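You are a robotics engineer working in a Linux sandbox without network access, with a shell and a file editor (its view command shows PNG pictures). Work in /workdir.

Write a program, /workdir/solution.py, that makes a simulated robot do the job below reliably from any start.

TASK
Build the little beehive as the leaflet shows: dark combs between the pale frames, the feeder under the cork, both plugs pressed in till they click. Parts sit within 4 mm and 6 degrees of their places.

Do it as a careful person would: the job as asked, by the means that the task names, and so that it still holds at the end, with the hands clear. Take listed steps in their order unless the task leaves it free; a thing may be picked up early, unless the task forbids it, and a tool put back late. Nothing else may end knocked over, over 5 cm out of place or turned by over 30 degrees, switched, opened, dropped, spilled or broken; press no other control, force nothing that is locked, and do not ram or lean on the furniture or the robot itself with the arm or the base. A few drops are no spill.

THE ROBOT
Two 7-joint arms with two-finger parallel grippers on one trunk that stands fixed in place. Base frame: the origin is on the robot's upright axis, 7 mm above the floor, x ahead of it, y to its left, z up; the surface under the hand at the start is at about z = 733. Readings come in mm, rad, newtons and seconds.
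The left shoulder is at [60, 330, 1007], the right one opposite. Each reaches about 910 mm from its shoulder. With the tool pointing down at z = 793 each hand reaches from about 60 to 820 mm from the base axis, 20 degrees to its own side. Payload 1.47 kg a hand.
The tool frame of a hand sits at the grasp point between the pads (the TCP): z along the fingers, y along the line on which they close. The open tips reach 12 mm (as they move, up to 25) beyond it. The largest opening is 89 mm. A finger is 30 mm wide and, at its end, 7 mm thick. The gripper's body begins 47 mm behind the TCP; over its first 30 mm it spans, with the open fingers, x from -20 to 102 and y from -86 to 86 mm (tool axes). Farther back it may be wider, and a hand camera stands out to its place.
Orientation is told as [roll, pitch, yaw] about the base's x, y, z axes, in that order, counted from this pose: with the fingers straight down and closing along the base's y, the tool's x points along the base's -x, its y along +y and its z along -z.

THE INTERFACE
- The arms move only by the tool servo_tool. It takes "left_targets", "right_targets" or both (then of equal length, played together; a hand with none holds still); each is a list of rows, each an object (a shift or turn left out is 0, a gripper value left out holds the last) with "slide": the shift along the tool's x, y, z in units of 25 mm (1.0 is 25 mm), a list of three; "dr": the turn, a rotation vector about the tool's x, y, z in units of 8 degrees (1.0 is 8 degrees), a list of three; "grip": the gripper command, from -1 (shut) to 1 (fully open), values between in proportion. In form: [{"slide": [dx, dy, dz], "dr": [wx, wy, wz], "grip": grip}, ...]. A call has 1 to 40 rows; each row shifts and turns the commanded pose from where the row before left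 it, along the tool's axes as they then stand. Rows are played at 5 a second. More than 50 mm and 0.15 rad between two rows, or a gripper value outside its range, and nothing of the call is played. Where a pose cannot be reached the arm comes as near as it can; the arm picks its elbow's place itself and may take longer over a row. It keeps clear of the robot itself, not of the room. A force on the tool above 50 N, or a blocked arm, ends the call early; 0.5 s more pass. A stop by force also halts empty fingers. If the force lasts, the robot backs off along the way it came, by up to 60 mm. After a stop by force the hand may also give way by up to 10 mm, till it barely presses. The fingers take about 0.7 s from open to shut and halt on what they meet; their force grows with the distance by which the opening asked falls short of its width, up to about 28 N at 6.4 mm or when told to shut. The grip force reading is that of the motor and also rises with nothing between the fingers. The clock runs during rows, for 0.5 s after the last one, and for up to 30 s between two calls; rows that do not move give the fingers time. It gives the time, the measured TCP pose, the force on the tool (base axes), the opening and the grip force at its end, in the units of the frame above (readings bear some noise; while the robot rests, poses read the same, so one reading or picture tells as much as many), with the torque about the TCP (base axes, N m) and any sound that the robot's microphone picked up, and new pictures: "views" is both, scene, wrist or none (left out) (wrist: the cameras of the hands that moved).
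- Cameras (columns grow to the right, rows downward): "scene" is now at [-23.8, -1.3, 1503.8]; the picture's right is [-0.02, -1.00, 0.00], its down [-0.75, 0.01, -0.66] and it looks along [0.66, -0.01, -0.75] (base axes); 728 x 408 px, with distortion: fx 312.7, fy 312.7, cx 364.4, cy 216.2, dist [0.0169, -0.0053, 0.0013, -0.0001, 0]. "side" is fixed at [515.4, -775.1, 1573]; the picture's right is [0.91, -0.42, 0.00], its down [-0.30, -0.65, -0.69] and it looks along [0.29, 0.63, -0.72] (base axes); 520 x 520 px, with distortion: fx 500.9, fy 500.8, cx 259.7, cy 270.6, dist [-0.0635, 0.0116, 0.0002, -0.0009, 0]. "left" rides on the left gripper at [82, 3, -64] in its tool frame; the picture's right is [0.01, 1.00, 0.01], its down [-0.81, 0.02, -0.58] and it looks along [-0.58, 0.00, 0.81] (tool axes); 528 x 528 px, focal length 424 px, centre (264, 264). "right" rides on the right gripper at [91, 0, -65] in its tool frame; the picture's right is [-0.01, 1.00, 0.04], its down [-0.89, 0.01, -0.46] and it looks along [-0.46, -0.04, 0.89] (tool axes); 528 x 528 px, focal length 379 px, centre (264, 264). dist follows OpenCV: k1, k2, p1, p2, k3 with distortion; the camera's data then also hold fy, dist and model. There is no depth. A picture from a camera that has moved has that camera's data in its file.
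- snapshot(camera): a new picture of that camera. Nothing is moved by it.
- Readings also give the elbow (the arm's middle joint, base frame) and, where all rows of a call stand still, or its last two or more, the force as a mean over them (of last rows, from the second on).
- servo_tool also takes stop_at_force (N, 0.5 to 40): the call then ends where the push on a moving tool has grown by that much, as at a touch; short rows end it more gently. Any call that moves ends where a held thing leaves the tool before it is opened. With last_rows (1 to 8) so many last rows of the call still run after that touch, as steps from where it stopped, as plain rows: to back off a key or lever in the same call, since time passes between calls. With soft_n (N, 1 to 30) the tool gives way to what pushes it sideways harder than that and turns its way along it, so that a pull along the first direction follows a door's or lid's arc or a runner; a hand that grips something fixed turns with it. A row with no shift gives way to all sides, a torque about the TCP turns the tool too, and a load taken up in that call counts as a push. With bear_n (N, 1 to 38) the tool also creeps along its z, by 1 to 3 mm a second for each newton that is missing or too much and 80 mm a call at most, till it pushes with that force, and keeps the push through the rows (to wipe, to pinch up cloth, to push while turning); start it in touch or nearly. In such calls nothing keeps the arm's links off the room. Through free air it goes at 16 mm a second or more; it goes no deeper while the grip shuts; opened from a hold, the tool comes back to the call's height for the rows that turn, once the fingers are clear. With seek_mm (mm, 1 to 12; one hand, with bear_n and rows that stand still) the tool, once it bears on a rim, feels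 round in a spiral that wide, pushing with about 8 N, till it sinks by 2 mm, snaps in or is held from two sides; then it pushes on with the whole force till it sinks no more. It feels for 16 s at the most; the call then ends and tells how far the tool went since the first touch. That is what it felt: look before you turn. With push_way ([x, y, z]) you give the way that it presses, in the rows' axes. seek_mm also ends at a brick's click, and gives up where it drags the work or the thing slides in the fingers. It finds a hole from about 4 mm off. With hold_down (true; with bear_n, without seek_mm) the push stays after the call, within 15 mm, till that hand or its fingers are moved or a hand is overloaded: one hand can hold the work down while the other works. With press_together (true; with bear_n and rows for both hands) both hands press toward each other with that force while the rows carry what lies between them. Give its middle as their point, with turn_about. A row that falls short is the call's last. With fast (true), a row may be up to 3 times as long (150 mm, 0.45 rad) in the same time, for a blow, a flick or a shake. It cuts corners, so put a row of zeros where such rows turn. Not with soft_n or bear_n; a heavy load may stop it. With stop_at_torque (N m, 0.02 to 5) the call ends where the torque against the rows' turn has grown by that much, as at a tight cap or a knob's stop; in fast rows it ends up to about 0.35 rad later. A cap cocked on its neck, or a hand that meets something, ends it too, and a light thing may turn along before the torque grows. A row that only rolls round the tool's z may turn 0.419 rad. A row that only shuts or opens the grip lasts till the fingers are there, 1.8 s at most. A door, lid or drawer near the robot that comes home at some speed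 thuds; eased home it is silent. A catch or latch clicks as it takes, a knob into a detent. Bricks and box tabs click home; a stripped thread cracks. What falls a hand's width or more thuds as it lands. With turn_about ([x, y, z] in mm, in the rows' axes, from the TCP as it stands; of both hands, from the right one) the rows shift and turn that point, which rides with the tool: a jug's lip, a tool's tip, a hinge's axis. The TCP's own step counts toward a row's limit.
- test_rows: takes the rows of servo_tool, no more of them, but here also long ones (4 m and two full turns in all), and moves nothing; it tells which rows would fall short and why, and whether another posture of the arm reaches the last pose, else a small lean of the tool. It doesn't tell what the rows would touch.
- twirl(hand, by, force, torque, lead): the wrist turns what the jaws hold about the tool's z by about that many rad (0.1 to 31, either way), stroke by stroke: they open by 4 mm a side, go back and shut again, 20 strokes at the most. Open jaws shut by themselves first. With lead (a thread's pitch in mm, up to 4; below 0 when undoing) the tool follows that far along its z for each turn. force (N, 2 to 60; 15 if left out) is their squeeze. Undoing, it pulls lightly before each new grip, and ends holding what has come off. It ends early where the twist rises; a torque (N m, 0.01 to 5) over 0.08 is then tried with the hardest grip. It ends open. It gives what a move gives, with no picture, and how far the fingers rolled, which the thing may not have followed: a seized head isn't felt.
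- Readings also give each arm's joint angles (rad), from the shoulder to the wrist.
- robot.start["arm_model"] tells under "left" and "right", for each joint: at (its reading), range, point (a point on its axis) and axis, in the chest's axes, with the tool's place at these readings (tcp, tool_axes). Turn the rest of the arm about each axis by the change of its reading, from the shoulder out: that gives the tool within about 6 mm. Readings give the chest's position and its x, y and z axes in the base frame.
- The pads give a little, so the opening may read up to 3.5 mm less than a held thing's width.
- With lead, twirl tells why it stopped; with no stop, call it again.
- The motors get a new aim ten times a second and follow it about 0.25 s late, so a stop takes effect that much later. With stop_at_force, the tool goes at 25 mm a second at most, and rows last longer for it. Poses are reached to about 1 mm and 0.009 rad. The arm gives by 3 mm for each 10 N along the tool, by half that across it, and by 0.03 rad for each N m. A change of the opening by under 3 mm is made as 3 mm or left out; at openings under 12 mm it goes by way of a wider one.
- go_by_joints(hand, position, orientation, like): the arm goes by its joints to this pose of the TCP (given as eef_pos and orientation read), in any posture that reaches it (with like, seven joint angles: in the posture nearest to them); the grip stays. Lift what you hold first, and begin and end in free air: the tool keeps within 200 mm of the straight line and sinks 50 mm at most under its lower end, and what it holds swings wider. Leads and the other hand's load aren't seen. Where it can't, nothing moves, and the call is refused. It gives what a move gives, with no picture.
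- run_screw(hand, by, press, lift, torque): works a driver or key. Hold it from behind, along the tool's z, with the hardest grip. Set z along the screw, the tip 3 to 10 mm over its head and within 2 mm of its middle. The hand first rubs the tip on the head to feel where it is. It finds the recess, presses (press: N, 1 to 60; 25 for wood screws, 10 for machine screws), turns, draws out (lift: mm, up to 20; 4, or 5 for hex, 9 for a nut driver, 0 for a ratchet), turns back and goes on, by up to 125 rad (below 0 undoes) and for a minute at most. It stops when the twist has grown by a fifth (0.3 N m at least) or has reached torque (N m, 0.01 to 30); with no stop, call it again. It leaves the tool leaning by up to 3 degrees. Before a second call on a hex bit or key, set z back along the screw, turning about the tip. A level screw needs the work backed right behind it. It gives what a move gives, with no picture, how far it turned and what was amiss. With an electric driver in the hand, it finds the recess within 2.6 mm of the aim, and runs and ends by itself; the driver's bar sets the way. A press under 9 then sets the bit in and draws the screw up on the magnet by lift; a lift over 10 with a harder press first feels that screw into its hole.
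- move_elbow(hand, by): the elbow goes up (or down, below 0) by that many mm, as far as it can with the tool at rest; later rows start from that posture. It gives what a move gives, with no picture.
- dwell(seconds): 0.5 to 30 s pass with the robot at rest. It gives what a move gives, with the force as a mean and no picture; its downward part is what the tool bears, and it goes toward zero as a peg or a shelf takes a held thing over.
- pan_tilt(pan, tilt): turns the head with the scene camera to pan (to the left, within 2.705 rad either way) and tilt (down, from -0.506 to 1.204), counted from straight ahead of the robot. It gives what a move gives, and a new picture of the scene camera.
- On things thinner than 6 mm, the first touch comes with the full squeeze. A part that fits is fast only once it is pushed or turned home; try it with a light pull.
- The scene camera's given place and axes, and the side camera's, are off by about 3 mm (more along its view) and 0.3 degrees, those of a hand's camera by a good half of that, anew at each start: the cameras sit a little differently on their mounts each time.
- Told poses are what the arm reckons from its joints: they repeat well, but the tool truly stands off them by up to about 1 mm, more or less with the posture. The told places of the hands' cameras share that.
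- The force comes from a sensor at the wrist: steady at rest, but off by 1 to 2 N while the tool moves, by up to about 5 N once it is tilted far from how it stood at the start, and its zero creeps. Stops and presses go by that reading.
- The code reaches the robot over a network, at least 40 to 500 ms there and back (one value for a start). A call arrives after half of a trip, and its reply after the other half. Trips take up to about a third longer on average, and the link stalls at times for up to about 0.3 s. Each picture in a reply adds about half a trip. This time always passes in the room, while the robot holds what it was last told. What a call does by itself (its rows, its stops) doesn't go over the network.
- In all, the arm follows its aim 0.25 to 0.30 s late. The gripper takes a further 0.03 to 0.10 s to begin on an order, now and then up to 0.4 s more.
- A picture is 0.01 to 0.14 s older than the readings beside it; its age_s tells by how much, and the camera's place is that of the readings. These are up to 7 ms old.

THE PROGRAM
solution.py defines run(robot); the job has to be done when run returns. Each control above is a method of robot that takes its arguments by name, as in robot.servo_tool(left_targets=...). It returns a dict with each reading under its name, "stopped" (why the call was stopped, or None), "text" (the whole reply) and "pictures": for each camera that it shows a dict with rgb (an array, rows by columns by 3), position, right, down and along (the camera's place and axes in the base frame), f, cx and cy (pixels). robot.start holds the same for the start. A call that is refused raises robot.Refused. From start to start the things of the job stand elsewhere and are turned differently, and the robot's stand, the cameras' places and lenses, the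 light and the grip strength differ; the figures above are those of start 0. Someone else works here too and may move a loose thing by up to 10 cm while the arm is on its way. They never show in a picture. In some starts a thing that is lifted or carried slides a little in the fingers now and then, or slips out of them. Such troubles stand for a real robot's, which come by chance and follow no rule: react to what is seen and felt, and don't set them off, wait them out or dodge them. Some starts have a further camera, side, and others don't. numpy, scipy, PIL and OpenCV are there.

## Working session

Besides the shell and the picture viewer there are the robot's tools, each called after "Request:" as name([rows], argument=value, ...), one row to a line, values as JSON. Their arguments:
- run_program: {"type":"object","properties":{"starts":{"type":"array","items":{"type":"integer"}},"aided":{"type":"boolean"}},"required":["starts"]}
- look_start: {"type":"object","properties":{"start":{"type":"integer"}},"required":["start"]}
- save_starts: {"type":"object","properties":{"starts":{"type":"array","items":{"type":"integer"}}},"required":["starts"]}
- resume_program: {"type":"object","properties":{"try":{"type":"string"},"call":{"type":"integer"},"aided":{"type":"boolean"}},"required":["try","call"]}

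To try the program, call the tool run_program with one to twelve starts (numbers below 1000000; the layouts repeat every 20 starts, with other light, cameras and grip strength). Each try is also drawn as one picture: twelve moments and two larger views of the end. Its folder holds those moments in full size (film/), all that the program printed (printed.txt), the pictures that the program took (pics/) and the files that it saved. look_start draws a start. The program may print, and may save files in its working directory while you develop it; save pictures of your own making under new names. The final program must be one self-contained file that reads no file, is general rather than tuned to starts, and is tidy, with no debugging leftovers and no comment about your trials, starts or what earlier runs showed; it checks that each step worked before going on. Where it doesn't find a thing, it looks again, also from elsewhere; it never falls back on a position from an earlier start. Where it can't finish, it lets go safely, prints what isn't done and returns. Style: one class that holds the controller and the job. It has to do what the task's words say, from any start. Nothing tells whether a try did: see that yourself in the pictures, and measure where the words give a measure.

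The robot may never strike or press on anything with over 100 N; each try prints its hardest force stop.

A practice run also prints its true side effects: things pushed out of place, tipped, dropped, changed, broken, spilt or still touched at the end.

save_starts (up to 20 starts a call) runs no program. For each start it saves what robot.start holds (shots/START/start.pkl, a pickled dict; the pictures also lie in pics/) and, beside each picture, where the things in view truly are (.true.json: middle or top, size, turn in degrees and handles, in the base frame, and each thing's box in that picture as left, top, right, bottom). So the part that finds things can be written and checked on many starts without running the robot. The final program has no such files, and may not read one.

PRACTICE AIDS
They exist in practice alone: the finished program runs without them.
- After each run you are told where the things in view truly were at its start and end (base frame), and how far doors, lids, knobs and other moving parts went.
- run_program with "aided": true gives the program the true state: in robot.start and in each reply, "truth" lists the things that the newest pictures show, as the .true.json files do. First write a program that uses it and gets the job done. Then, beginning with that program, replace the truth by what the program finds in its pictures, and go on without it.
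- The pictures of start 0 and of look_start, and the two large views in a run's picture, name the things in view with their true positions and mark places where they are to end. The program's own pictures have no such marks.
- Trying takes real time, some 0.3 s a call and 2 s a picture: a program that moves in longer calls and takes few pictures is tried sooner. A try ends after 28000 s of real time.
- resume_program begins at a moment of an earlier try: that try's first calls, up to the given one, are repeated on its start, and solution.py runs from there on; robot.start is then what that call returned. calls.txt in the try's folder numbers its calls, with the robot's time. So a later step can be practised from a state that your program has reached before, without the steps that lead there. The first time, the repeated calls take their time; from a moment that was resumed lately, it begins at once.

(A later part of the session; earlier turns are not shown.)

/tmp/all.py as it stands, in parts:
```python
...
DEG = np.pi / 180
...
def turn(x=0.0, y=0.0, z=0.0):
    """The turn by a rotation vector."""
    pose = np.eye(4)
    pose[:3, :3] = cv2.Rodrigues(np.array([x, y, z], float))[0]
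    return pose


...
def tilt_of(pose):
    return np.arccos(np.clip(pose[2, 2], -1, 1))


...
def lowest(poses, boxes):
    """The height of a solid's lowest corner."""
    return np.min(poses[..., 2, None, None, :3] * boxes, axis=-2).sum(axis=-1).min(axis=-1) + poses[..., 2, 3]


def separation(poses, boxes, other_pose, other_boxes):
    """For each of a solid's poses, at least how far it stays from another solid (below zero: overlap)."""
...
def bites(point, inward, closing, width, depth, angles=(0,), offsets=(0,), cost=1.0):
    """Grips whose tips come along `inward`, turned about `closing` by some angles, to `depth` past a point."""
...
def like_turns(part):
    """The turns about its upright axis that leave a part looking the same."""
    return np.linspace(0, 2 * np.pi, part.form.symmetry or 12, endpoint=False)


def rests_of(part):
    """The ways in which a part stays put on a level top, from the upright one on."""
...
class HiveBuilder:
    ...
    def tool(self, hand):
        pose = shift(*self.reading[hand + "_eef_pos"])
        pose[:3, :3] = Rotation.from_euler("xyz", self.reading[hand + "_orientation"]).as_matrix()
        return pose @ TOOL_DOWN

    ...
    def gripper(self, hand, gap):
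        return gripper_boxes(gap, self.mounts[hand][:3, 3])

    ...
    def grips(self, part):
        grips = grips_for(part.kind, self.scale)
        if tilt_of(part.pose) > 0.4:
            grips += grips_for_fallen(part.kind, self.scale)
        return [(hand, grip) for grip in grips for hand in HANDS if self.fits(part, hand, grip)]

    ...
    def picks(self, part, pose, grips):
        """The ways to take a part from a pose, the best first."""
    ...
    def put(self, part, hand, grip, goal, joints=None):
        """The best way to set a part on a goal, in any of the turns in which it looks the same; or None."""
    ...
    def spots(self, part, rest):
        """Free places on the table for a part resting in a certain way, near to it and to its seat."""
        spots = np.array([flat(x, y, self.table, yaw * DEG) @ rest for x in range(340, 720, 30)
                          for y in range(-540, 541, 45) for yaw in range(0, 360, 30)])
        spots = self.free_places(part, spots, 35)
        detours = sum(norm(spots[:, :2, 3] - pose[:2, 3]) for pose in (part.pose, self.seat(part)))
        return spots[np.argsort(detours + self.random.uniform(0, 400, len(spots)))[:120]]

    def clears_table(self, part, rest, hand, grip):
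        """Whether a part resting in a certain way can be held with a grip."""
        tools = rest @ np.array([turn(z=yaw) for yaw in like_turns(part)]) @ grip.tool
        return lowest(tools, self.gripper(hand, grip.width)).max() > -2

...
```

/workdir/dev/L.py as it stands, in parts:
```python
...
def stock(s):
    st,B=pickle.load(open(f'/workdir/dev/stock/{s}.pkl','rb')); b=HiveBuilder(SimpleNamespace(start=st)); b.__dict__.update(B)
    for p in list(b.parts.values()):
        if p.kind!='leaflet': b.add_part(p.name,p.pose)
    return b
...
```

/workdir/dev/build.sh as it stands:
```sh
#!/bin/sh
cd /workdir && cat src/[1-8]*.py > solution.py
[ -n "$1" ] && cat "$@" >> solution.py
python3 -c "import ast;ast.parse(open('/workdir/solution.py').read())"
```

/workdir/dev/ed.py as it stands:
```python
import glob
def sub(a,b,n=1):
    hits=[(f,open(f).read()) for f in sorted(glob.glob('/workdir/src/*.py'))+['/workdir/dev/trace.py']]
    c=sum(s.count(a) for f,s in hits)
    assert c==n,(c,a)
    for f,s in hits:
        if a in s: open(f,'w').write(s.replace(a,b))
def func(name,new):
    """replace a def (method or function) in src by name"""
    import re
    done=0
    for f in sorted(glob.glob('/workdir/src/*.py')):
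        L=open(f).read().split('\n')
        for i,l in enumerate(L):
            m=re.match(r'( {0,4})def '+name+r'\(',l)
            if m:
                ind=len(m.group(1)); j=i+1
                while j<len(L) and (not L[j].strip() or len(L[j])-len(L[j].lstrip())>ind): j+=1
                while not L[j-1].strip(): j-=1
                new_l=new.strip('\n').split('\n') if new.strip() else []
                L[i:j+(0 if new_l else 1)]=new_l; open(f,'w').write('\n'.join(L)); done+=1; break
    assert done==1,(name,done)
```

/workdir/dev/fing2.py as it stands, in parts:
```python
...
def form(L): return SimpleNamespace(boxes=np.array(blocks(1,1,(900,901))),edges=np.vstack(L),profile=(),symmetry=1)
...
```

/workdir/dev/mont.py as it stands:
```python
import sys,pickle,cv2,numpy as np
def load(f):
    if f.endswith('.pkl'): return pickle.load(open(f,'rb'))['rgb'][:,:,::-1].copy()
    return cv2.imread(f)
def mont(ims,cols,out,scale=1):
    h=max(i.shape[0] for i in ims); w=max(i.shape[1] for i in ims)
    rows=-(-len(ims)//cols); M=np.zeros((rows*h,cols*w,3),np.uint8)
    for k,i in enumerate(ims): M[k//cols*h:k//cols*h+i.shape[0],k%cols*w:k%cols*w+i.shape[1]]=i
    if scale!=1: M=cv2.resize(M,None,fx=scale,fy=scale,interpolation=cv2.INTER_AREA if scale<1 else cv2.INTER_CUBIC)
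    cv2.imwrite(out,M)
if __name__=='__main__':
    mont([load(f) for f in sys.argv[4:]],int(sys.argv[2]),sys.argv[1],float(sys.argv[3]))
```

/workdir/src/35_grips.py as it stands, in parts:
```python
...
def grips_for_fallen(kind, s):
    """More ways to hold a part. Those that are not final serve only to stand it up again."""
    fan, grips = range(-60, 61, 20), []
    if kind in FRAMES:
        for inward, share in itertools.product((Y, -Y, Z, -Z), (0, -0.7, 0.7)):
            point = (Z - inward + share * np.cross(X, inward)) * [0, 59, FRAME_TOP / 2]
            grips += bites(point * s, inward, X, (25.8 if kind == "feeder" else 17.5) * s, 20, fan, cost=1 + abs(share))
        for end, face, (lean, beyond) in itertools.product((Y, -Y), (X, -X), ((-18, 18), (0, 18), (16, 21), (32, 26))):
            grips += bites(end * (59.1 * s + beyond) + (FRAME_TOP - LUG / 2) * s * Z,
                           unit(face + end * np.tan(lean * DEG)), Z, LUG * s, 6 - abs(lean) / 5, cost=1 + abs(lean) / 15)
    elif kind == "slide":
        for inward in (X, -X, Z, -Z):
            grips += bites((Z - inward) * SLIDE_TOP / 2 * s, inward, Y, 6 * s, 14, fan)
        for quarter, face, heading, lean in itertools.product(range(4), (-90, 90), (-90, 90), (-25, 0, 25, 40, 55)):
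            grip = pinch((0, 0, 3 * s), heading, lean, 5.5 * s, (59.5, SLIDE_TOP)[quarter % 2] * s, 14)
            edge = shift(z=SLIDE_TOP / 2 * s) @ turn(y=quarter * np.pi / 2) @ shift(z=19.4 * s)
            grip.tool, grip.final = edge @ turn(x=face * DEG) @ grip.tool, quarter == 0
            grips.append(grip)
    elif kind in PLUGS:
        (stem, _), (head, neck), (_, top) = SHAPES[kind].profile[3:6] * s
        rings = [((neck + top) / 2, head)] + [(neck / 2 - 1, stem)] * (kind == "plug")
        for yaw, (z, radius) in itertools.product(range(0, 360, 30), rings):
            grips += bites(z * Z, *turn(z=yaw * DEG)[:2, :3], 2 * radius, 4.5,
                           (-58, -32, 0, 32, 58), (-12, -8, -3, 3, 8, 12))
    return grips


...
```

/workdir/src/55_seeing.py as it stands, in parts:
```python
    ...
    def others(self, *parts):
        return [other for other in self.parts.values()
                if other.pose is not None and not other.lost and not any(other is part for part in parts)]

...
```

```bash
cd /workdir && cat src/70_handling.py src/80_job.py
```

```text
    # ------------------------------------------------------------ taking and setting down

    def take(self, part, pick):
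        """Closes the fingers on a part, checking on the way that it still lies where it did."""
        hand, grip, tool = pick.hand, pick.grip, part.pose @ pick.grip.tool
        self.travel(hand, pick.joints, grip.opening)
        spread = (1, 1, 0, 0, 0, 0.4 * bool(part.form.symmetry))
        for height, step, options in ((40, 20, {}), (0, 4, dict(stop_at_force=6))):
            self.reach(hand, shift(*height * way_out(grip, tool)) @ tool, step, **options)
            result = self.match(part, [self.picture(hand)], part.pose, spread)
            if result.pieces > 30 and (result.quality < 0.3 or apart(result.pose, part.pose)[0] > 3.5):
                raise RuntimeError(f"the {part.name} is no longer where it was")
        self.set_gap(hand, 0)
        if not -4.5 < self.gap(hand) - grip.width < 3:
            raise RuntimeError(f"the fingers missed the {part.name}")
        tool = self.tool(hand)
        along = (inverse(tool) @ result.pose @ grip.tool)[:3, 3] * [1, 0, 1]
        guess = tool @ shift(*along) @ inverse(grip.tool)
        result = self.match(part, [self.picture(hand)], guess, (0.6, 0.6, 0, 0.3, 0.3, 0.3), shift(*tool[:3, 3]))
        self.held = SimpleNamespace(part=part, hand=hand, grip=grip, width=self.gap(hand),
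                                    pose=inverse(tool) @ (result.pose if is_sure(result, 0.1) else guess))

    def watch(self):
        """Measures how the held part sits in the fingers, in which it may have slid down or swung round."""
        held = self.held
        view = self.picture(held.hand)
        closing = view.tool[:2, 1]
        pads = flat(*apply(view.tool, [0, 0, tip_of(held.width) - 8]), np.arctan2(-closing[0], closing[1]))
        results = [self.match(held.part, [view], view.tool @ held.pose, spread, pads) for spread in
                   ((0.2, 0.2, 0, 0.7, 0.7, 0.3), (0.2, 0.2, 6, 1.5, 5, 0.3), (5, 1, 5, 2, 9, 1))]
        result = results[np.argmax([result.quality for result in results] - np.array([0, 0.05, 0.16]))]
        if is_sure(result, 0.05):
            held.pose = inverse(view.tool) @ result.pose
        held.part.pose = view.tool @ held.pose
        return view

    def over(self, goal, height):
        """The tool pose that holds the part at a height over a goal."""
        return shift(z=height) @ goal @ inverse(self.held.pose)

    def lift(self, height):
        hand = self.held.hand
        start = self.aims[hand]
        self.sweep(hand, [shift(z=z) @ start for z in (3, 7, *np.linspace(13, height, int(height / 14) + 1))])
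        self.watch()

    def carry(self, goal):
        """Brings the held part over a goal."""
        held = self.held
        grip = SimpleNamespace(tool=inverse(held.pose), width=held.width, final=held.grip.final)
        put = self.put(held.part, held.hand, grip, goal, self.joints(held.hand))
        if put is None:
            raise RuntimeError(f"the {held.part.name} sits badly in the fingers")
        held.pose = held.pose @ turn(z=-put.yaw)
        path = self.low_path(put.joints)
        if path is None:
            self.travel(held.hand, put.joints)
        elif self.sweep(held.hand, path):
            raise RuntimeError("the arm was stopped on its way")
        self.watch()

    def touch_down(self, goal, short=-3.0):
        """Lowers the held part on a goal till it bears, or to `short` over it. Gives the height that is left."""
        hand = self.held.hand
        self.glide(hand, self.over(goal, short), 1.5, stop_at_force=5)
        return self.tool(hand)[2, 3] - self.over(goal, 0)[2, 3]

    def release(self):
        """Opens the fingers as far as there is room, and draws them up."""
        held, self.held = self.held, None
        tool = self.tool(held.hand)
        held.part.pose = tool @ held.pose
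        gaps = np.arange(held.width + 3.5, held.grip.opening + 0.1)
        free = [gap for gap in gaps if self.room(tool[None], finger_boxes(gap), [held.part])[0] > 1]
        self.set_gap(held.hand, max(free, default=held.width + 3.5 + 6 * (held.part.kind not in FRAMES)))
        start = shift(z=max((tool - self.aims[held.hand])[2, 3], 0)) @ self.aims[held.hand]
        self.sweep(held.hand, steps_between(start, shift(*21 * way_out(held.grip, tool)) @ start, 3))
        self.glide(held.hand, shift(z=5) @ self.aims[held.hand] @ shift(z=-35))

    def set_down(self, spot):
        self.carry(spot)
        self.reach(self.held.hand, self.over(spot, 8), 5, stop_at_force=6)
        self.touch_down(spot)
        self.release()

    def aim_at_seat(self):
        """Brings the held part down to just over its seat, checking that the hive still stands there."""
        part, hand = self.held.part, self.held.hand
        base, entry = self.parts[STEPS[part.name][0]], ENTRY[part.kind] * self.scale
        off_wall = part.kind == "slide"
        self.reach(hand, self.over(self.seat(part) @ shift(y=-30 * off_wall), RISE[part.kind]), 10)
        self.reach(hand, self.over(self.seat(part) @ shift(y=-5 * off_wall), entry + 10), 5, stop_at_force=6)
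        result = self.match(base, [self.watch()], base.pose, (0.7, 0.7, 0, 0, 0, 0.2))
        if result.pieces > 60 and result.quality < 0.25:
            raise RuntimeError(f"the {base.name} is no longer where it was")
        if result.pieces > 60 and is_sure(result, 0.3):
            self.shift_part(base, result.pose)

    def insert(self):
        """Lowers the held part into its seat, feeling round for it if it lands on a rim."""
        held, part, hand = self.held, self.held.part, self.held.hand
        entry = ENTRY[part.kind] * self.scale
        for misses, offset in enumerate(search_pattern(part.kind)):
            goal = self.seat(part) @ offset
            limits = dict(plug=(1.5, entry - 3), cork=(1.8, entry + 3), crown=(-3, min(1.5 + 0.15 * misses, 2.5)))
            short, enough = limits.get(part.kind, (-3, min(entry - 3.5, 5)))
            if part.kind in FRAMES:
                short, enough = self.hang_height(part, inverse(held.pose), held.width), 9.5
            if part.kind == "slide":
                enough = entry / 2
                goals = np.array([goal @ turn(x=lean * DEG) for lean in (1, 2, 3, 4, 5)])
                room = self.room(goals @ inverse(held.pose), finger_boxes(held.width), [part])
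                goal = goals[np.argmax(np.minimum(room, 1))]
            self.reach(hand, self.over(goal, entry + 3), 3)
            if self.touch_down(goal, short) < enough:
                return
            self.glide(hand, self.over(goal, entry + 7), 4)
            self.watch()
        raise RuntimeError(f"the {part.name} did not go into its seat")

    # ------------------------------------------------------------ work with the finger tips

    def press_home(self, part):
        """Presses ever harder with the shut fingers on a plug that stands in its hole, till it has clicked."""
        top = apply(part.pose, part.form.profile[-1, 1] * Z)
        picks = self.picks(part, part.pose, itertools.product(HANDS, touches(part.pose, top, 0)))
        if not picks:
            raise RuntimeError(f"no hand can press the {part.name}")
        hand, tool = picks[0].hand, part.pose @ picks[0].grip.tool
        self.travel(hand, picks[0].joints, 0)
        self.reach(hand, shift(z=8) @ tool, 10)
        if not self.glide(hand, shift(z=-12) @ tool, 2, stop_at_force=5):
            raise RuntimeError(f"the fingers missed the {part.name}")
        for force in (20, 30, 38):
            self.bear(hand, force)
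            if self.clicked:
                break
        self.glide(hand, shift(z=50) @ tool, 40)

    def shove(self, part):
        """Pushes a part that no hand can take to where it lies better."""
        options = list(self.pushes(part))
        if not options:
            raise RuntimeError(f"no hand can get at the {part.name}")
        pick, stroke, goal = options[np.argmin([self.awkwardness(part, goal) + 0.2 * norm(stroke) + 3 * pick.cost
                                                for pick, stroke, goal in options])]
        hand, tool = pick.hand, part.pose @ pick.grip.tool
        self.travel(hand, pick.joints, 0)
        self.reach(hand, shift(z=4) @ tool, 4, stop_at_force=6)
        self.glide(hand, shift(z=-8) @ tool, 1.5, stop_at_force=3)
        self.glide(hand, shift(*stroke) @ self.aims[hand], 5, stop_at_force=20)
        part.pose = goal
        self.glide(hand, shift(*-4 * unit(stroke)) @ self.aims[hand], 2)
        self.glide(hand, shift(*self.lead(part, pick.grip, tool)) @ self.aims[hand], 10)
    # ------------------------------------------------------------ the job

    def bring_floor(self):
        """Slides the floor by a cleat to where both hands reach it."""
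        floor = self.parts["floor"]
        self.locate(floor)
        stops = self.way_to_site()
        if not stops:
            return True
        ways = [(pick.cost + put.cost + norm(pick.joints - put.joints), pick)
                for pick in self.picks(floor, floor.pose, self.grips(floor))
                if (put := self.put(floor, pick.hand, pick.grip, stops[-1]))]
        if not ways:
            raise RuntimeError("no hand can slide the floor")
        self.take(floor, min(ways, key=lambda item: item[0])[1])
        for stop in stops:
            self.glide(self.held.hand, self.over(stop, 0.5), 8)
        self.release()
        return False

    def is_seated(self, part):
        """Looks whether a part sits in its seat."""
        base = self.parts[STEPS[part.name][0]]
        views = self.look_at(base if part.kind == "roof" else part, 3)
        if not self.track(base, views, 0.2) and part.kind != "roof":
            self.locate(base)
        result = self.measure(part, views, self.seat(part), 1.5)
        if is_sure(result):
            part.pose = result.pose
        return is_sure(result) and self.is_at_seat(part)

    def is_at_seat(self, part):
        seat, rest = self.seat(part), self.at_rest(part, part.pose)
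        return (rest is not None and apart(rest, seat)[0] < 3.4
                and abs(wrap(part.form.symmetry * (yaw_of(rest) - yaw_of(seat)))) < 0.1)

    def add(self, part):
        """One go at bringing a part to its seat. Tells whether it sits there now."""
        doubtful = [self.parts[STEPS[part.name][0]]] if self.setbacks else []
        for thing in [part, *doubtful] if part.lost else [*doubtful, part]:
            self.locate(thing)
        if part.kind not in PLUGS and self.is_at_seat(part) and self.is_seated(part):
            return True
        if part.kind not in PLUGS or not self.is_in_hole(part):
            pick, spot = self.plan(part)
            if pick is None:
                self.shove(part)
                return False
            self.take(part, pick)
            self.lift(RISE[part.kind])
            if spot is not None:
                self.set_down(spot)
                return False
            self.carry(self.seat(part))
            self.aim_at_seat()
            self.clicked = False
            self.insert()
            if part.kind in PLUGS:
                self.bear(pick.hand, 22)
            self.release()
        if part.kind in PLUGS:
            self.press_home(part)
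        if not self.is_seated(part):
            raise RuntimeError(f"the {part.name} does not sit in its seat")
        if part.kind in PLUGS and not self.clicked and self.setbacks < 2:
            raise RuntimeError(f"the {part.name} did not click")
        return True

    def is_in_hole(self, part):
        x, y, z = (part.pose - self.seat(part))[:3, 3]
        return np.hypot(x, y) < 4 and z < ENTRY[part.kind] * self.scale - 1

    def put_aside(self):
        """Sets the held part on a free place, or else on what is under it."""
        held = self.held
        self.glide(held.hand, shift(z=25) @ self.tool(held.hand), 5)
        with contextlib.suppress(RuntimeError, LookupError):
            for spot in self.spots(held.part, np.eye(4)):
                if self.put(held.part, held.hand, held.grip, spot):
                    self.set_down(spot)
                    break
        if self.held:
            self.glide(held.hand, shift(z=-300) @ self.tool(held.hand), 4, stop_at_force=4)
            self.release()

    def back_off(self):
        """After a setback: lets go of what is held, and draws the hand out the way that has most room."""
        hand = self.busy
        if self.held:
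            self.put_aside()
        elif hand and self.clearance(hand, self.joints(hand), self.gap(hand))[0] < 20:
            self.set_gap(hand, self.gap(hand) + 4)
            tool = self.tool(hand)
            ways = [unit(up * (Z - tool[2, 1] * tool[:3, 1]) - back * tool[:3, 2]) for up, back in ((3, 1), (1, 0), (0, 1))]
            paths = [steps_between(tool, shift(*45 * way) @ tool, 8) for way in ways + [Z]]
            rooms = [self.clearance(hand, follow(self.arms[hand], self.joints(hand), path), self.gap(hand))
                     for path in paths]
            self.sweep(hand, paths[np.argmax([3 * room.min() + room[-1] for room in rooms])])

    def report(self, setback):
        print("Setback:", setback)
        self.setbacks += 1

    def persist(self, step, tries):
        self.setbacks = 0
        for _ in range(tries):
            try:
                if self.setbacks:
                    self.back_off()
                if step():
                    return True
            except (RuntimeError, LookupError, ValueError, self.robot.Refused) as setback:
                self.report(setback)
        return False

    def stand_clear(self):
        self.back_off()
        if self.busy:
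            self.park(self.busy)
        return True

    def build(self):
        if self.persist(lambda: self.take_stock(self.survey()) is None, 2):
            self.persist(self.bring_floor, 4)
            for name in STEPS:
                if not self.persist(functools.partial(self.add, self.parts[name]), 14):
                    break
                self.built.append(name)
        self.persist(self.stand_clear, 4)
        missing = [name for name in STEPS if name not in self.built]
        print("Not in place: " + ", ".join(missing) if missing else "The hive is built.")


def run(robot):
    HiveBuilder(robot).build()
```

```bash
cd /workdir && cat dev/mc.py; cat dev/y6.py; cat dev/drops2.py
```

```text
from w7 import *
import L
L.grips_for=_g if False else L.grips_for
kind=sys.argv[1]
for seed in map(int,sys.argv[2:]):
    rng=np.random.default_rng(seed); lay=seed%20; b=stock(lay); st=b.way_to_site()
    if st: b.parts['floor'].pose=st[-1]
    name=kind if kind!='frame' else ['pale 1','dark 1','dark 2','dark 3','pale 2','feeder'][rng.integers(6)]
    for n in STEPS:
        if n==name: break
        b.parts[n].pose=b.seat(b.parts[n]); b.built.append(n)
    p=b.parts[name]; a,c=p.pose[:2,3].copy(),b.seat(p)[:2,3]; rests=rests_of(p)[1:] if kind!='frame' else [shift(z=9.5*b.scale)@turn(y=np.pi/2)@shift(z=-50)]
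    while True:
        xy=a+(c-a)*rng.uniform(0,.8)+rng.normal(size=2)*45; T=flat(*xy,b.table,rng.uniform(0,7))@rests[rng.integers(len(rests))]
        if b.room(T[None],p.form.boxes,[p])[0]>0 and b.inland(T[:3,3])>40: break
    p.pose=T; b.setbacks=1; t=time.time(); o=solve(b,p,3)
    print(seed,name,f'tilt {tilt_of(T)/DEG:.0f} room {b.room(T[None],p.form.boxes,[p])[0]:.0f}','OK' if ' pick ' in o[-1] else 'FAIL',len(o)-1,'' if ' pick ' in o[-1] else o,f'{time.time()-t:.0f}s',flush=True)
    if ' pick ' not in o[-1]: p.pose=T; pickle.dump((lay,name,b.built,{q.name:q.pose for q in b.others()}),open(f'/tmp/mc_{kind}{seed}.pkl','wb'))
from w7 import *
def case(a):
    tag,name,call=a.split(','); r=Run(tag)
    i=[j for j,s in enumerate(r.states) if s['call']<int(call)][-1]
    calls=[r.vs[m['views'][-1]]['call'] for m in r.ms]
    m=[m for m,c in zip(r.ms,calls) if c<=int(call)][-1]
    b=r.builder(i,poses=m['poses']); b.setbacks=1; return b,b.parts[name]
if __name__=='__main__':
  b,p=case(sys.argv[1]); G=b.grips(p); print(len(G),len(b.picks(p,p.pose,G)),p.pose[2,:3],b.table)
  out=[]
  for h,g in G:
    T=p.pose@g.tool
    if T[2,2]<0.2 and lowest(T,b.gripper(h,g.opening))>b.table:
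        R={o.name:separation(T,b.gripper(h,g.opening),o.pose,o.form.boxes)[0] for o in b.others(p)}; n=min(R,key=R.get)
        k=np.argmin([separation(T,x[None],b.parts[n].pose,b.parts[n].form.boxes)[0] for x in b.gripper(h,g.opening)])
        out.append((round(R[n],1),n,k,h,g.tool[:3,3],round(180-tilt_of(T)/DEG),len(postures(b.arms[h],T)[0])))
  for o in sorted(out,key=lambda o:-o[0])[:8]: print(*o)


class Dropper(Traced):
    def carry(s,goal):
        h=s.held; p=h.part
        if p.name not in s.doomed: return super().carry(goal)
        s.doomed.remove(p.name)
        put=s.put(p,h.hand,SimpleNamespace(tool=inverse(h.pose),width=h.width,final=h.grip.final),goal,s.joints(h.hand)); path=s.low_path(put.joints)
        if not path: return super().carry(goal)
        n=int(s.rnd.uniform(0.05,1)**1.5*len(path)); path=(path+[path[-1]]*3)[:n+2][:40]
        ch=inverse([s.aims[h.hand],*path[:-1]])@path
        rows=[dict(slide=(c[:3,3]/25).tolist(),dr=(rotvec(c)/(8*DEG)).tolist()) for c in ch]; rows[-2]['grip']=min(1,(h.width+8)/44.5-1)
        s.held=None; s.servo(h.hand,rows,path[-1]); p.pose,p.lost=s.tool(h.hand)@h.pose,True
        raise RuntimeError(f'DROPPED {p.name} {n}')
    def report(s,e): s.log('SETBACK',e); s.setbacks+=1
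    def build(s):
        s.rnd=np.random.default_rng(int(abs(s.reading['left_eef_pos'][0])*10)+SEED); names=list(STEPS)
        s.doomed=list(s.rnd.choice(names,COUNT,replace=False,p=np.array(WEIGHTS)/sum(WEIGHTS))); plan=list(map(str,s.doomed)); bad=[]
        s.take_stock(s.survey()); s.persist(s.bring_floor,4)
        for name in STEPS:
            if not s.doomed: break
            try: ok=s.persist(functools.partial(s.add,s.parts[name]),9)
            except Exception: s.log('CRASH',traceback.format_exc()); print('CRASH'); ok=False
            s.log('RESULT',name,ok)
            if ok: s.built.append(name)
            else:
                bad.append(name); s.persist(s.stand_clear,2)
                if name in ('body','crown'): break
        print('dropped',plan,'failed',bad)
def run(robot):
    b=Dropper(robot)
    try: b.build()
    except Exception: print(traceback.format_exc()[-600:])
    b.dump()
SEED,COUNT,WEIGHTS=0,4,[.5,1,1,1,1,1,1,1,.5,1,1,.3]
```

```bash
cd /workdir && cat > dev/z1.py <<'E'
from w7 import *
def load(f):
    lay,name,built,poses=pickle.load(open(f,'rb')); b=stock(lay); b.built=built
    for n,T in poses.items(): b.parts[n].pose=T
    b.setbacks=1; return b,b.parts[name]
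if __name__=='__main__':
  b,p=load(f'/tmp/mc_{sys.argv[1]}.pkl'); G=b.grips(p); P=b.picks(p,p.pose,G); print(len(G),len(P))
  for r in rests_of(p):
    able=[k for k in P if b.clears_table(p,r,k.hand,k.grip)]
    print(round(tilt_of(r)/DEG),len(able),len([w for w in G if b.clears_table(p,r,*w) and b.clears_table(p,np.eye(4),*w)]))
    best=max((lowest(r@np.array([turn(z=y) for y in like_turns(p)])@k.grip.tool,b.gripper(k.hand,k.grip.width)).max(),i) for i,k in enumerate(P))
    print('   best',best[0],P[best[1]].grip.tool[:3,3],P[best[1]].grip.tool[:3,2])
    for k in able[:8]:
        sp=b.spots(p,r); print('    ',k.hand,round(k.cost,1),k.grip.tool[:3,3],k.grip.tool[:3,2],k.grip.width,sum(b.put(p,k.hand,k.grip,s) is not None for s in sp),len(sp))
E
dev/py dev/z1.py plug18 2>&1 | tail -40 || (cd dev && ./py z1.py plug18)
```

```text
python3.13: can't open file '/workdir/dev/dev/z1.py': [Errno 2] No such file or directory
```

```bash
cd /workdir && dev/py z1.py plug18 2>&1 | tail -40
```

```text
1840 84
0 0 576
   best -164.5497931572309 [ 5.46  9.46 -4.34] [-0.42 -0.73  0.53]
69 0 336
   best -38.75706200073394 [ 3.48  2.01 -4.89] [-0.46 -0.26  0.85]
90 0 96
   best -6.8594963065691275 [-0.   10.92 -4.34] [ 0.   -0.85  0.53]
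180 84 0
   best 14.310537281426491 [ -0.    10.67 -16.01] [ 0.   -0.85  0.53]
     left 1.4 [ -0.47   0.   -18.58] [0.53 0.   0.85] 12.094461311958414 120 120
     left 1.4 [ -0.4   -0.23 -18.58] [0.46 0.26 0.85] 12.094461311958414 120 120
     left 1.4 [ -0.23  -0.4  -18.58] [0.26 0.46 0.85] 12.094461311958414 120 120
     left 1.4 [ -3.86   0.   -16.46] [0.53 0.   0.85] 12.094461311958414 120 120
     left 1.4 [ -3.34  -1.93 -16.46] [0.46 0.26 0.85] 12.094461311958414 120 120
     left 1.4 [ -1.93  -3.34 -16.46] [0.26 0.46 0.85] 12.094461311958414 120 120
     left 1.4 [  5.34   9.24 -16.01] [-0.42 -0.73  0.53] 12.094461311958414 120 120
     left 1.5 [ -0.4    0.23 -18.58] [ 0.46 -0.26  0.85] 12.094461311958414 120 120
```

```bash
cd /workdir && cp -r src src_034 && cat > dev/e1.py <<'E'
from ed import *
sub('''        rings = [((neck + top) / 2, head)] + [(neck / 2 - 1, stem)] * (kind == "plug")
        for yaw, (z, radius) in itertools.product(range(0, 360, 30), rings):
            grips += bites(z * Z, *turn(z=yaw * DEG)[:2, :3], 2 * radius, 4.5,
                           (-58, -32, 0, 32, 58), (-12, -8, -3, 3, 8, 12))
''','''        fan = (-58, -32, 0, 32, 58)
        rings = [((neck + top) / 2, head, fan)] + [(neck / 2 - 1, stem, fan), (1, stem, fan[::4])] * (kind == "plug")
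        for yaw, (z, radius, angles) in itertools.product(range(0, 360, 30), rings):
            grips += bites(z * Z, *turn(z=yaw * DEG)[:2, :3], 2 * radius, 4.5, angles, (-12, -8, -3, 3, 8, 12))
''')
E
dev/py e1.py; sh dev/build.sh dev/trace.py; dev/py z1.py plug18 2>&1 | head -20
cat > dev/z2.py <<'E'
from z1 import *
for c in sys.argv[1:]:
    b,p=load(f'/tmp/mc_{c}.pkl'); print(c,sorted((round(separation(p.pose,p.form.boxes,o.pose,o.form.boxes)[0]),o.name) for o in b.others(p))[:5])
E
dev/py z2.py plug4 plug10 frame32; cat dev/w7.py; cat dev/L.py | head -30
```

```text
2128 189
0 0 576
   best -164.5497931572309 [ 5.46  9.46 -4.34] [-0.42 -0.73  0.53]
69 0 336
   best -24.78141876539458 [18.03 10.41 -9.67] [-0.46 -0.26  0.85]
90 26 96
   best 6.17669486695101 [10.41 18.03 -9.67] [-0.26 -0.46  0.85]
     left 1.5 [-11.42  -6.59 -14.44] [0.46 0.26 0.85] 12.094461311958414 43 120
     left 1.5 [ -6.59 -11.42 -14.44] [0.26 0.46 0.85] 12.094461311958414 38 120
     left 1.5 [-15.09  -8.71 -11.79] [0.46 0.26 0.85] 12.094461311958414 50 120
     left 1.6 [ -8.71 -15.09 -11.79] [0.26 0.46 0.85] 12.094461311958414 47 120
     left 1.7 [-18.03 -10.41  -9.67] [0.46 0.26 0.85] 12.094461311958414 60 120
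     left 1.7 [-10.41 -18.03  -9.67] [0.26 0.46 0.85] 12.094461311958414 53 120
     left 1.8 [ -6.59  11.42 -14.44] [ 0.26 -0.46  0.85] 12.094461311958414 40 120
     left 1.9 [ -0.    13.19 -14.44] [ 0.   -0.53  0.85] 12.094461311958414 40 120
180 189 0
   best 17.803419157983285 [  0.23   0.4  -22.39] [-0.26 -0.46  0.85]
     left 1.3 [ -0.47   0.   -22.39] [0.53 0.   0.85] 12.094461311958414 120 120
     left 1.3 [ -0.4   -0.23 -22.39] [0.46 0.26 0.85] 12.094461311958414 120 120
     left 1.4 [ -0.23  -0.4  -22.39] [0.26 0.46 0.85] 12.094461311958414 120 120
plug4 [(15, 'body'), (16, 'floor'), (39, 'pale 1'), (72, 'dark 1'), (81, 'holder')]
plug10 [(12, 'roof'), (30, 'holder'), (168, 'body'), (169, 'floor'), (175, 'crown')]
frame32 [(8, 'crown'), (15, 'floor'), (33, 'rack'), (37, 'body'), (39, 'slide')]
from L import *
def fake(b):
    b.travel=b.servo=b.set_gap=b.bear=lambda *a,**k:None
    b.aims={h:np.eye(4) for h in HANDS}; b.trail=[]
    def glide(h,t,*a,**k): b.aims[h]=t; b.trail.append((h,t))
    b.glide=b.reach=glide; b.tool=lambda h:b.aims[h]
_g=grips_for
import L; L.grips_for=lambda k,s:[g for g in _g(k,s) if g.width<70]
def solve(b,p,n=4):
    fake(b); out=[]
    for _ in range(n):
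        t=time.time(); pick,spot=b.plan(p); c=apply(p.pose,bounds(p.form.boxes).mean(0)); at=f'({c[0]:.0f},{c[1]:.0f},{yaw_of(p.pose)/DEG:.0f})'
        if pick: out.append(at+f' pick {pick.hand} {pick.cost:.1f} w{pick.grip.width:.0f} lean {180-tilt_of(p.pose@pick.grip.tool)/DEG:.0f} {spot is None}'); break
        try: b.shove(p)
        except RuntimeError as e: out.append(at+str(e)); break
        h,T=b.trail[-5]; out.append(at+f' shove {h[0]} from {T[:3,3].round()} lean {180-tilt_of(T)/DEG:.0f} {time.time()-t:.0f}s')
    return out
if __name__=='__main__':
  for s in sys.argv[1:]:
    if s=='f':
        r=Run('027_start65'); b=r.builder(); print(s,*solve(b,b.parts['pale 2']),flush=True); continue
    b=stock(s); st=b.way_to_site()
    if st: b.parts['floor'].pose=st[-1]
    for n in list(STEPS)[:-1]: b.parts[n].pose=b.seat(b.parts[n]); b.built.append(n)
    print(s,round(b.scale,3),*solve(b,b.parts['roof']),flush=True)
import os; os.environ['OMP_NUM_THREADS']=os.environ['OPENBLAS_NUM_THREADS']='1'
import sys,glob,pickle,time,functools
sys.path.insert(0,'/workdir/dev')
_src=''.join(open(f).read() for f in sorted(glob.glob('/workdir/src/[1-8]*.py'))); open('/tmp/all.py','w').write(_src); exec(compile(_src,'/tmp/all.py','exec'))
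from mont import mont
np.set_printoptions(precision=2,suppress=True,linewidth=200)
cv2.setNumThreads(1)
KIND={'hive floor':'floor','yellow hive body':'body','pale wax frame':'pale','dark comb frame':'dark','green feeder':'feeder','crown board':'crown','blue entrance slide':'slide','zinc hive roof':'roof','cork bung':'cork','red cell plug':'plug'}
def scaled(s): return np.diag([s,s,s,1.])
def mview(p):
    v=make_view(p); v.rgb=p['rgb']; return v
def survey(s):
    st,out=pickle.load(open(glob.glob(f'/workdir/runs/00[89]_start{s}/survey.pkl')[0],'rb'))
    vs=[]
    for c,r in out[:-1]:
        v=mview(r['pictures'][c]); v.hand=c; vs.append(v)
    tr={}
    for c,r in out:
        for t in r['truth']:
            if t['name'] in KIND: tr[(t['name'],tuple(np.round(np.array(t['centre'])/1)))]=t
    return st,vs,list(tr.values())
def draw(v,items,k=2,im=None):
    if im is None:
        im=cv2.resize(v.rgb[:,:,::-1],None,fx=k,fy=k,interpolation=cv2.INTER_CUBIC); im=(255*(im/255.)**.75).astype(np.uint8)
    for form,M,solids in items:
        C=inverse(v.pose)@M; e=visible_edges(v,form,C,solids)
        for p in project(v,apply(C,e[:,:3])): cv2.circle(im,tuple(np.round(((p+.5)*k-.5)*16).astype(int)),14,(255,255,0),-1,cv2.LINE_AA,4)
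    return im
P12=pickle.load(open('/workdir/dev/meas.pkl','rb'))
def v12(name,run='006'):
```

```bash
cd /workdir && ls runs/034_start135; cat runs/034_start135/printed.txt | head; cat dev/trace.py; du -sh runs; df -h . | tail -1
```

```text
calls.txt
film
film.png
log.txt
pics
printed.txt
solution.py
trace.pkl
Setback: the floor is no longer where it was
Setback: the roof slipped out of the fingers
The hive is built.
t 920 real 1083 calls 560 pics 196


# ================= DEV TRACE
import pickle, time, traceback
np.set_printoptions(precision=1, suppress=True, linewidth=220)
KIND={'hive floor':'floor','yellow hive body':'body','pale wax frame':'pale','dark comb frame':'dark','green feeder':'feeder','crown board':'crown','blue entrance slide':'slide','zinc hive roof':'roof','cork bung':'cork','red cell plug':'plug'}
def six(M): return np.r_[M[:3,3], rotvec(M)/DEG]
class Spy:
    def __init__(s, robot, owner): s.r=robot; s.o=owner; s.start=robot.start; s.Refused=robot.Refused
    def __getattr__(s, name):
        f=getattr(s.r,name); o=s.o
        def g(**kw):
            o.calls+=1
            try: r=f(**kw)
            except s.Refused as e: o.calls-=1; o.log('REFUSED',name,e); raise
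            if name=='snapshot': o.truth=r.get('truth'); return r
            h=kw.get('hand') or ('left' if 'left_targets' in kw else 'right')
            extra={k:v for k,v in r.items() if k not in s.start and 'mean' not in k and 'joints allow' not in k and 'stopped in' not in k}
            rows=kw.get(h+'_targets',[]); d=np.sum([x.get('slide',[0,0,0]) for x in rows],0)*25 if rows else ''
            dq=np.abs(np.array(r[h+'_joint angles'])-kw['like']).max() if 'like' in kw else 0
            o.line=('   .',name[0]+h[0],d,*[f'{k[:4]}{v:g}' for k,v in kw.items() if isinstance(v,(int,float))],'at',np.array(r[h+'_eef_pos']),'F',np.array(r[h+'_ft_force']),'g',r[h+'_finger_gap'],f'DQ {dq:.2f}' if dq>.15 else '',(r['stopped'] or '').split(';')[0].split(': ')[-1].replace('the force on the tool changed by as much as was asked','TOUCH'),extra or '')
            return r
        return g
class Traced(HiveBuilder):
    def __init__(s, robot):
        s.calls=0; s.f=open('log.txt','w'); s.vs=[]; s.ms=[]; s.truth=None; s.states=[]
        super().__init__(Spy(robot,s))
    def log(s,*a): print(s.calls,*['['+' '.join(f'{y+0:g}' for y in x.round(1))+']' if isinstance(x,np.ndarray) else x for x in a if not (isinstance(x,str) and not x)],file=s.f,flush=True)
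    def note(s,reply,hand,aim):
        s.reading=reply; s.log(*s.line,*(('off',np.r_[s.tool(hand)[:3,3]-aim[:3,3],apart(aim,s.tool(hand))[1]/DEG]) if aim is not None else ())); return super().note(reply,hand,aim)
    def picture(s,hand):
        v=super().picture(hand); v.id=len(s.vs); v.truth=s.truth
        s.vs.append(dict(hand=hand,stated=v.stated,pose=v.pose,f=v.f,centre=v.centre,fingers=v.fingers,truth=s.truth,call=s.calls)); return v
    def match(s,part,views,guess,spread,pivot=None):
        r=super().match(part,views,guess,spread,pivot)
        mid=bounds(part.form.boxes).mean(0); c=apply(r.pose,mid); ts=[t for t in views[-1].truth or [] if KIND.get(t['name'])==part.kind]; e=''
        if ts: t=min(ts,key=lambda t:norm(c-t['centre'])); e=f"err {' '.join(f'{y:.1f}' for y in c-t['centre'])} tilt {tilt_of(r.pose)/DEG:.1f}/{t['tilt']}"
        P=shift(*apply(guess,mid)) if pivot is None else pivot
        s.log(f'  m{len(s.ms)}',part.name,'held' if pivot is not None else '',f'v{views[0].id}+{len(views)-1} q {r.quality:.2f} w {r.weakest:.2f} n {r.pieces:.0f} d',six(inverse(P)@r.pose@inverse(guess)@P),e,'' if is_sure(r) else 'UNSURE')
        s.ms.append(dict(name=part.name,views=[v.id for v in views],guess=guess,spread=spread,pivot=pivot,pose=r.pose,q=r.quality,w=r.weakest,n=r.pieces,poses={p.name:p.pose for p in s.others()}))
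        return r
    def state(s): return {**{k:getattr(s,k) for k in ('table','scale','mounts','mount_errors','table_edge','busy')},'built':list(s.built),'poses':{p.name:p.pose for p in s.others()},'call':s.calls,'reading':{k:v for k,v in s.reading.items() if k!='pictures'},'arms':s.arms}
    def add(s,part): s.states.append(s.state()); return super().add(part)
    def is_seated(s,part,*a):
        r=super().is_seated(part,*a); s.log('SEAT',part.name,r,six(inverse(s.seat(part))@part.pose)); return r
    def watch(s,*a):
        b=s.held.pose; r=super().watch(*a); P=shift(z=16); d=six(inverse(P)@s.held.pose@inverse(b)@P)
        if norm(d)>2.5 or b is s.held.pose: s.log('BLIND' if b is s.held.pose else 'SLID',s.held.part.name,d)
        return r
    def take(s,part,pick):
        s.log('TAKE',part.name,pick.hand,f'cost {pick.cost:.1f} lean {180-tilt_of(part.pose@pick.grip.tool)/DEG:.0f} width {pick.grip.width:.1f}','t',s.reading['time']); return super().take(part,pick)
    def shove(s,part):
        b=part.pose; t=time.time(); s.log('SHOVE',part.name,b[:3,3],f'tilt {tilt_of(b)/DEG:.0f}'); super().shove(part); s.log('SHOVED',part.name,six(part.pose@inverse(b))[5:],part.pose[:3,3],f'{time.time()-t:.0f}s')
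    def plan(s,part):
        t=time.time(); pick,spot=super().plan(part)
        if spot is not None: s.log('VIA',part.name,spot[:3,3],f'tilt {tilt_of(part.pose)/DEG:.0f}>{tilt_of(spot)/DEG:.0f} {time.time()-t:.0f}s')
        return pick,spot
    def touch_down(s,*a,**k):
        r=super().touch_down(*a,**k); s.log(f' DOWN {s.held.part.name} left {r:.1f}'); return r
    def report(s,e):
        s.log('SETBACK',e); return super().report(e)
    def low_path(s,goal):
        t=time.time(); p=super().low_path(goal); h=s.held.hand
        s.pred=p and follow(s.arms[h],s.joints(h),p)[-1]
        s.log(' PATH',*((len(p),f'top {max(x[2,3] for x in p)-max(p[0][2,3],p[-1][2,3]):.0f}',f'dq {abs(s.pred-goal).max():.2f}') if p else ('NOPATH',)),f'{time.time()-t:.1f}s'); return p
    def carry(s,goal):
        super().carry(goal)
        if s.pred is not None: s.log(' PRED',(s.joints(s.held.hand)-s.pred)*10)
    def dump(s): pickle.dump(dict(vs=s.vs,ms=s.ms,states=s.states+[s.state()]),open('trace.pkl','wb'))
def run(robot):
    b=Traced(robot); t0=time.time()
    try: b.build()
    except Exception: print(traceback.format_exc()[-600:]); b.log(traceback.format_exc())
    b.dump(); print(f"t {b.reading['time']:.0f} real {time.time()-t0:.0f} calls {b.calls} pics {len(b.vs)}")
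7.9G	runs
/dev/vda        252G  9.5G   72G  12% /
```

```bash
cd /workdir && (dev/py mc.py plug 5 8 14 > /tmp/a.txt 2>&1 &) ; tail -32 runs/034_start135/log.txt | cut -c1-190
```

```text
540  PATH 19 top 0 dq 0.14 0.1s
541    . sl [-278.5 23.9 -120] at [442.9 -14 988.1] F [0.4 -0.4 -3.7] g 17.1 off [0 -0.6 0.4 0.2]
542   m393 roof held v191+0 q 0.50 w 0.45 n 29 d [0 0 0 -0.1 0.1 0.1]
542   m394 roof held v191+0 q 0.50 w 0.26 n 29 d [0 0 0 -0.1 0.1 0.1]
542   m395 roof held v191+0 q 0.54 w 0.23 n 28 d [0.6 -0.2 -0.6 0.1 -0.4 0.2]
542  PRED [-0.1 0 0.1 0 0 0 0]
543    . sl [0 0 0] at [443 -13.8 988.2] F [0.5 0 -3.9] g 17.1 off [0 -0.4 0.5 0.3]
544    . sl [0.1 -0.1 25.5] stop6 at [442.6 -13.5 961.4] F [0.4 0 -3.7] g 17.1 off [-0.4 -0.1 -0.7 0.3]
545   m396 roof held v192+0 q 0.53 w 0.42 n 26 d [0 0 0 0.1 -0.3 0.1]
545   m397 roof held v192+0 q 0.53 w 0.20 n 26 d [0 0 0.1 0 -0.2 0.1]
545   m398 roof held v192+0 q 0.56 w 0.46 n 24 d [-1.7 0.1 0.9 -0.5 -0.4 0]
545   m399 body v192+0 q 0.00 w 0.00 n 0 d [0 0 0 0 0 0] UNSURE
546    . sl [0 0 7] at [442.9 -13.7 954.7] F [0.4 0 -3.9] g 17.1 off [-0.1 -0.3 -0.4 0.4]
547    . sl [0 0 20.5] stop5 at [443.2 -13.8 938.1] F [0.7 -0.1 -2.6] g 17.1 TOUCH off [0.2 -0.4 3.4 0.2]
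547  DOWN roof left 0.4
548    . sl [0 0 0] at [443.1 -13.8 938] F [0.5 0.1 -0.4] g 38.8 off [-0.1 0 -0.1 0]
549    . sl [0 0 -21] at [442.8 -13.5 959.3] F [0.8 0 -0.4] g 38.8 off [-0.4 0.3 0.2 0]
550    . sl [0 0 -40] at [442.8 -13.3 999.2] F [0.3 -0.1 -0.4] g 38.8 off [-0.4 0.4 0.1 0.1]
551    . gl at [540.7 49.7 1104.8] F [0.7 0.5 0.2] g 38.8 off [-0.2 0.3 0 0.2]
552    . sl [0 0 0] at [540.6 49.5 1104.9] F [0.7 0.1 -0.3] g 88.5 off [-0.3 0.1 0.1 0.2]
554    . gl at [457.1 -132.2 1104.5] F [0.4 0.3 -0.4] g 88.5 off [-0.6 -0.8 -0.3 0.3]
556    . gl at [462 -141.6 1252.5] F [0.7 0.7 -0.3] g 88.5 off [0 0.6 -0.2 0.2]
557    . gl at [342.1 31.7 1104.5] F [0.9 0.3 -0.6] g 88.5 off [-0.6 0.6 -0.3 0.3]
558   m400 body v193+2 q 0.64 w 0.52 n 212 d [0.8 -0.6 1.8 0.9 0.7 0.2]
558   m401 body v193+2 q 0.59 w 0.54 n 220 d [0.2 0 0 0 0 0.2]
558   m402 body v193+2 q 0.58 w 0.52 n 220 d [-1.2 1.4 0 0 0 -0.1]
558   m403 roof v193+2 q 0.58 w 0.49 n 748 d [0.5 0.7 1.1 -0.1 -0.2 -0.2]
558   m404 roof v193+2 q 0.51 w 0.48 n 748 d [0.2 0.7 0 0 0 -0.2]
558   m405 roof v193+2 q 0.51 w 0.48 n 748 d [-0.2 0 0 0 0 0]
558 SEAT roof True [0.8 0.1 0 0 0 -0.2]
559    . gl at [385 349.4 1127.1] F [0.5 0 -0.3] g 88.5 off [-0.8 0 0 0.3]
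560    . gl at [215 520.1 1129.6] F [0.6 0.3 -0.8] g 88.5 off [0 0.1 -0.4 0.2]
```

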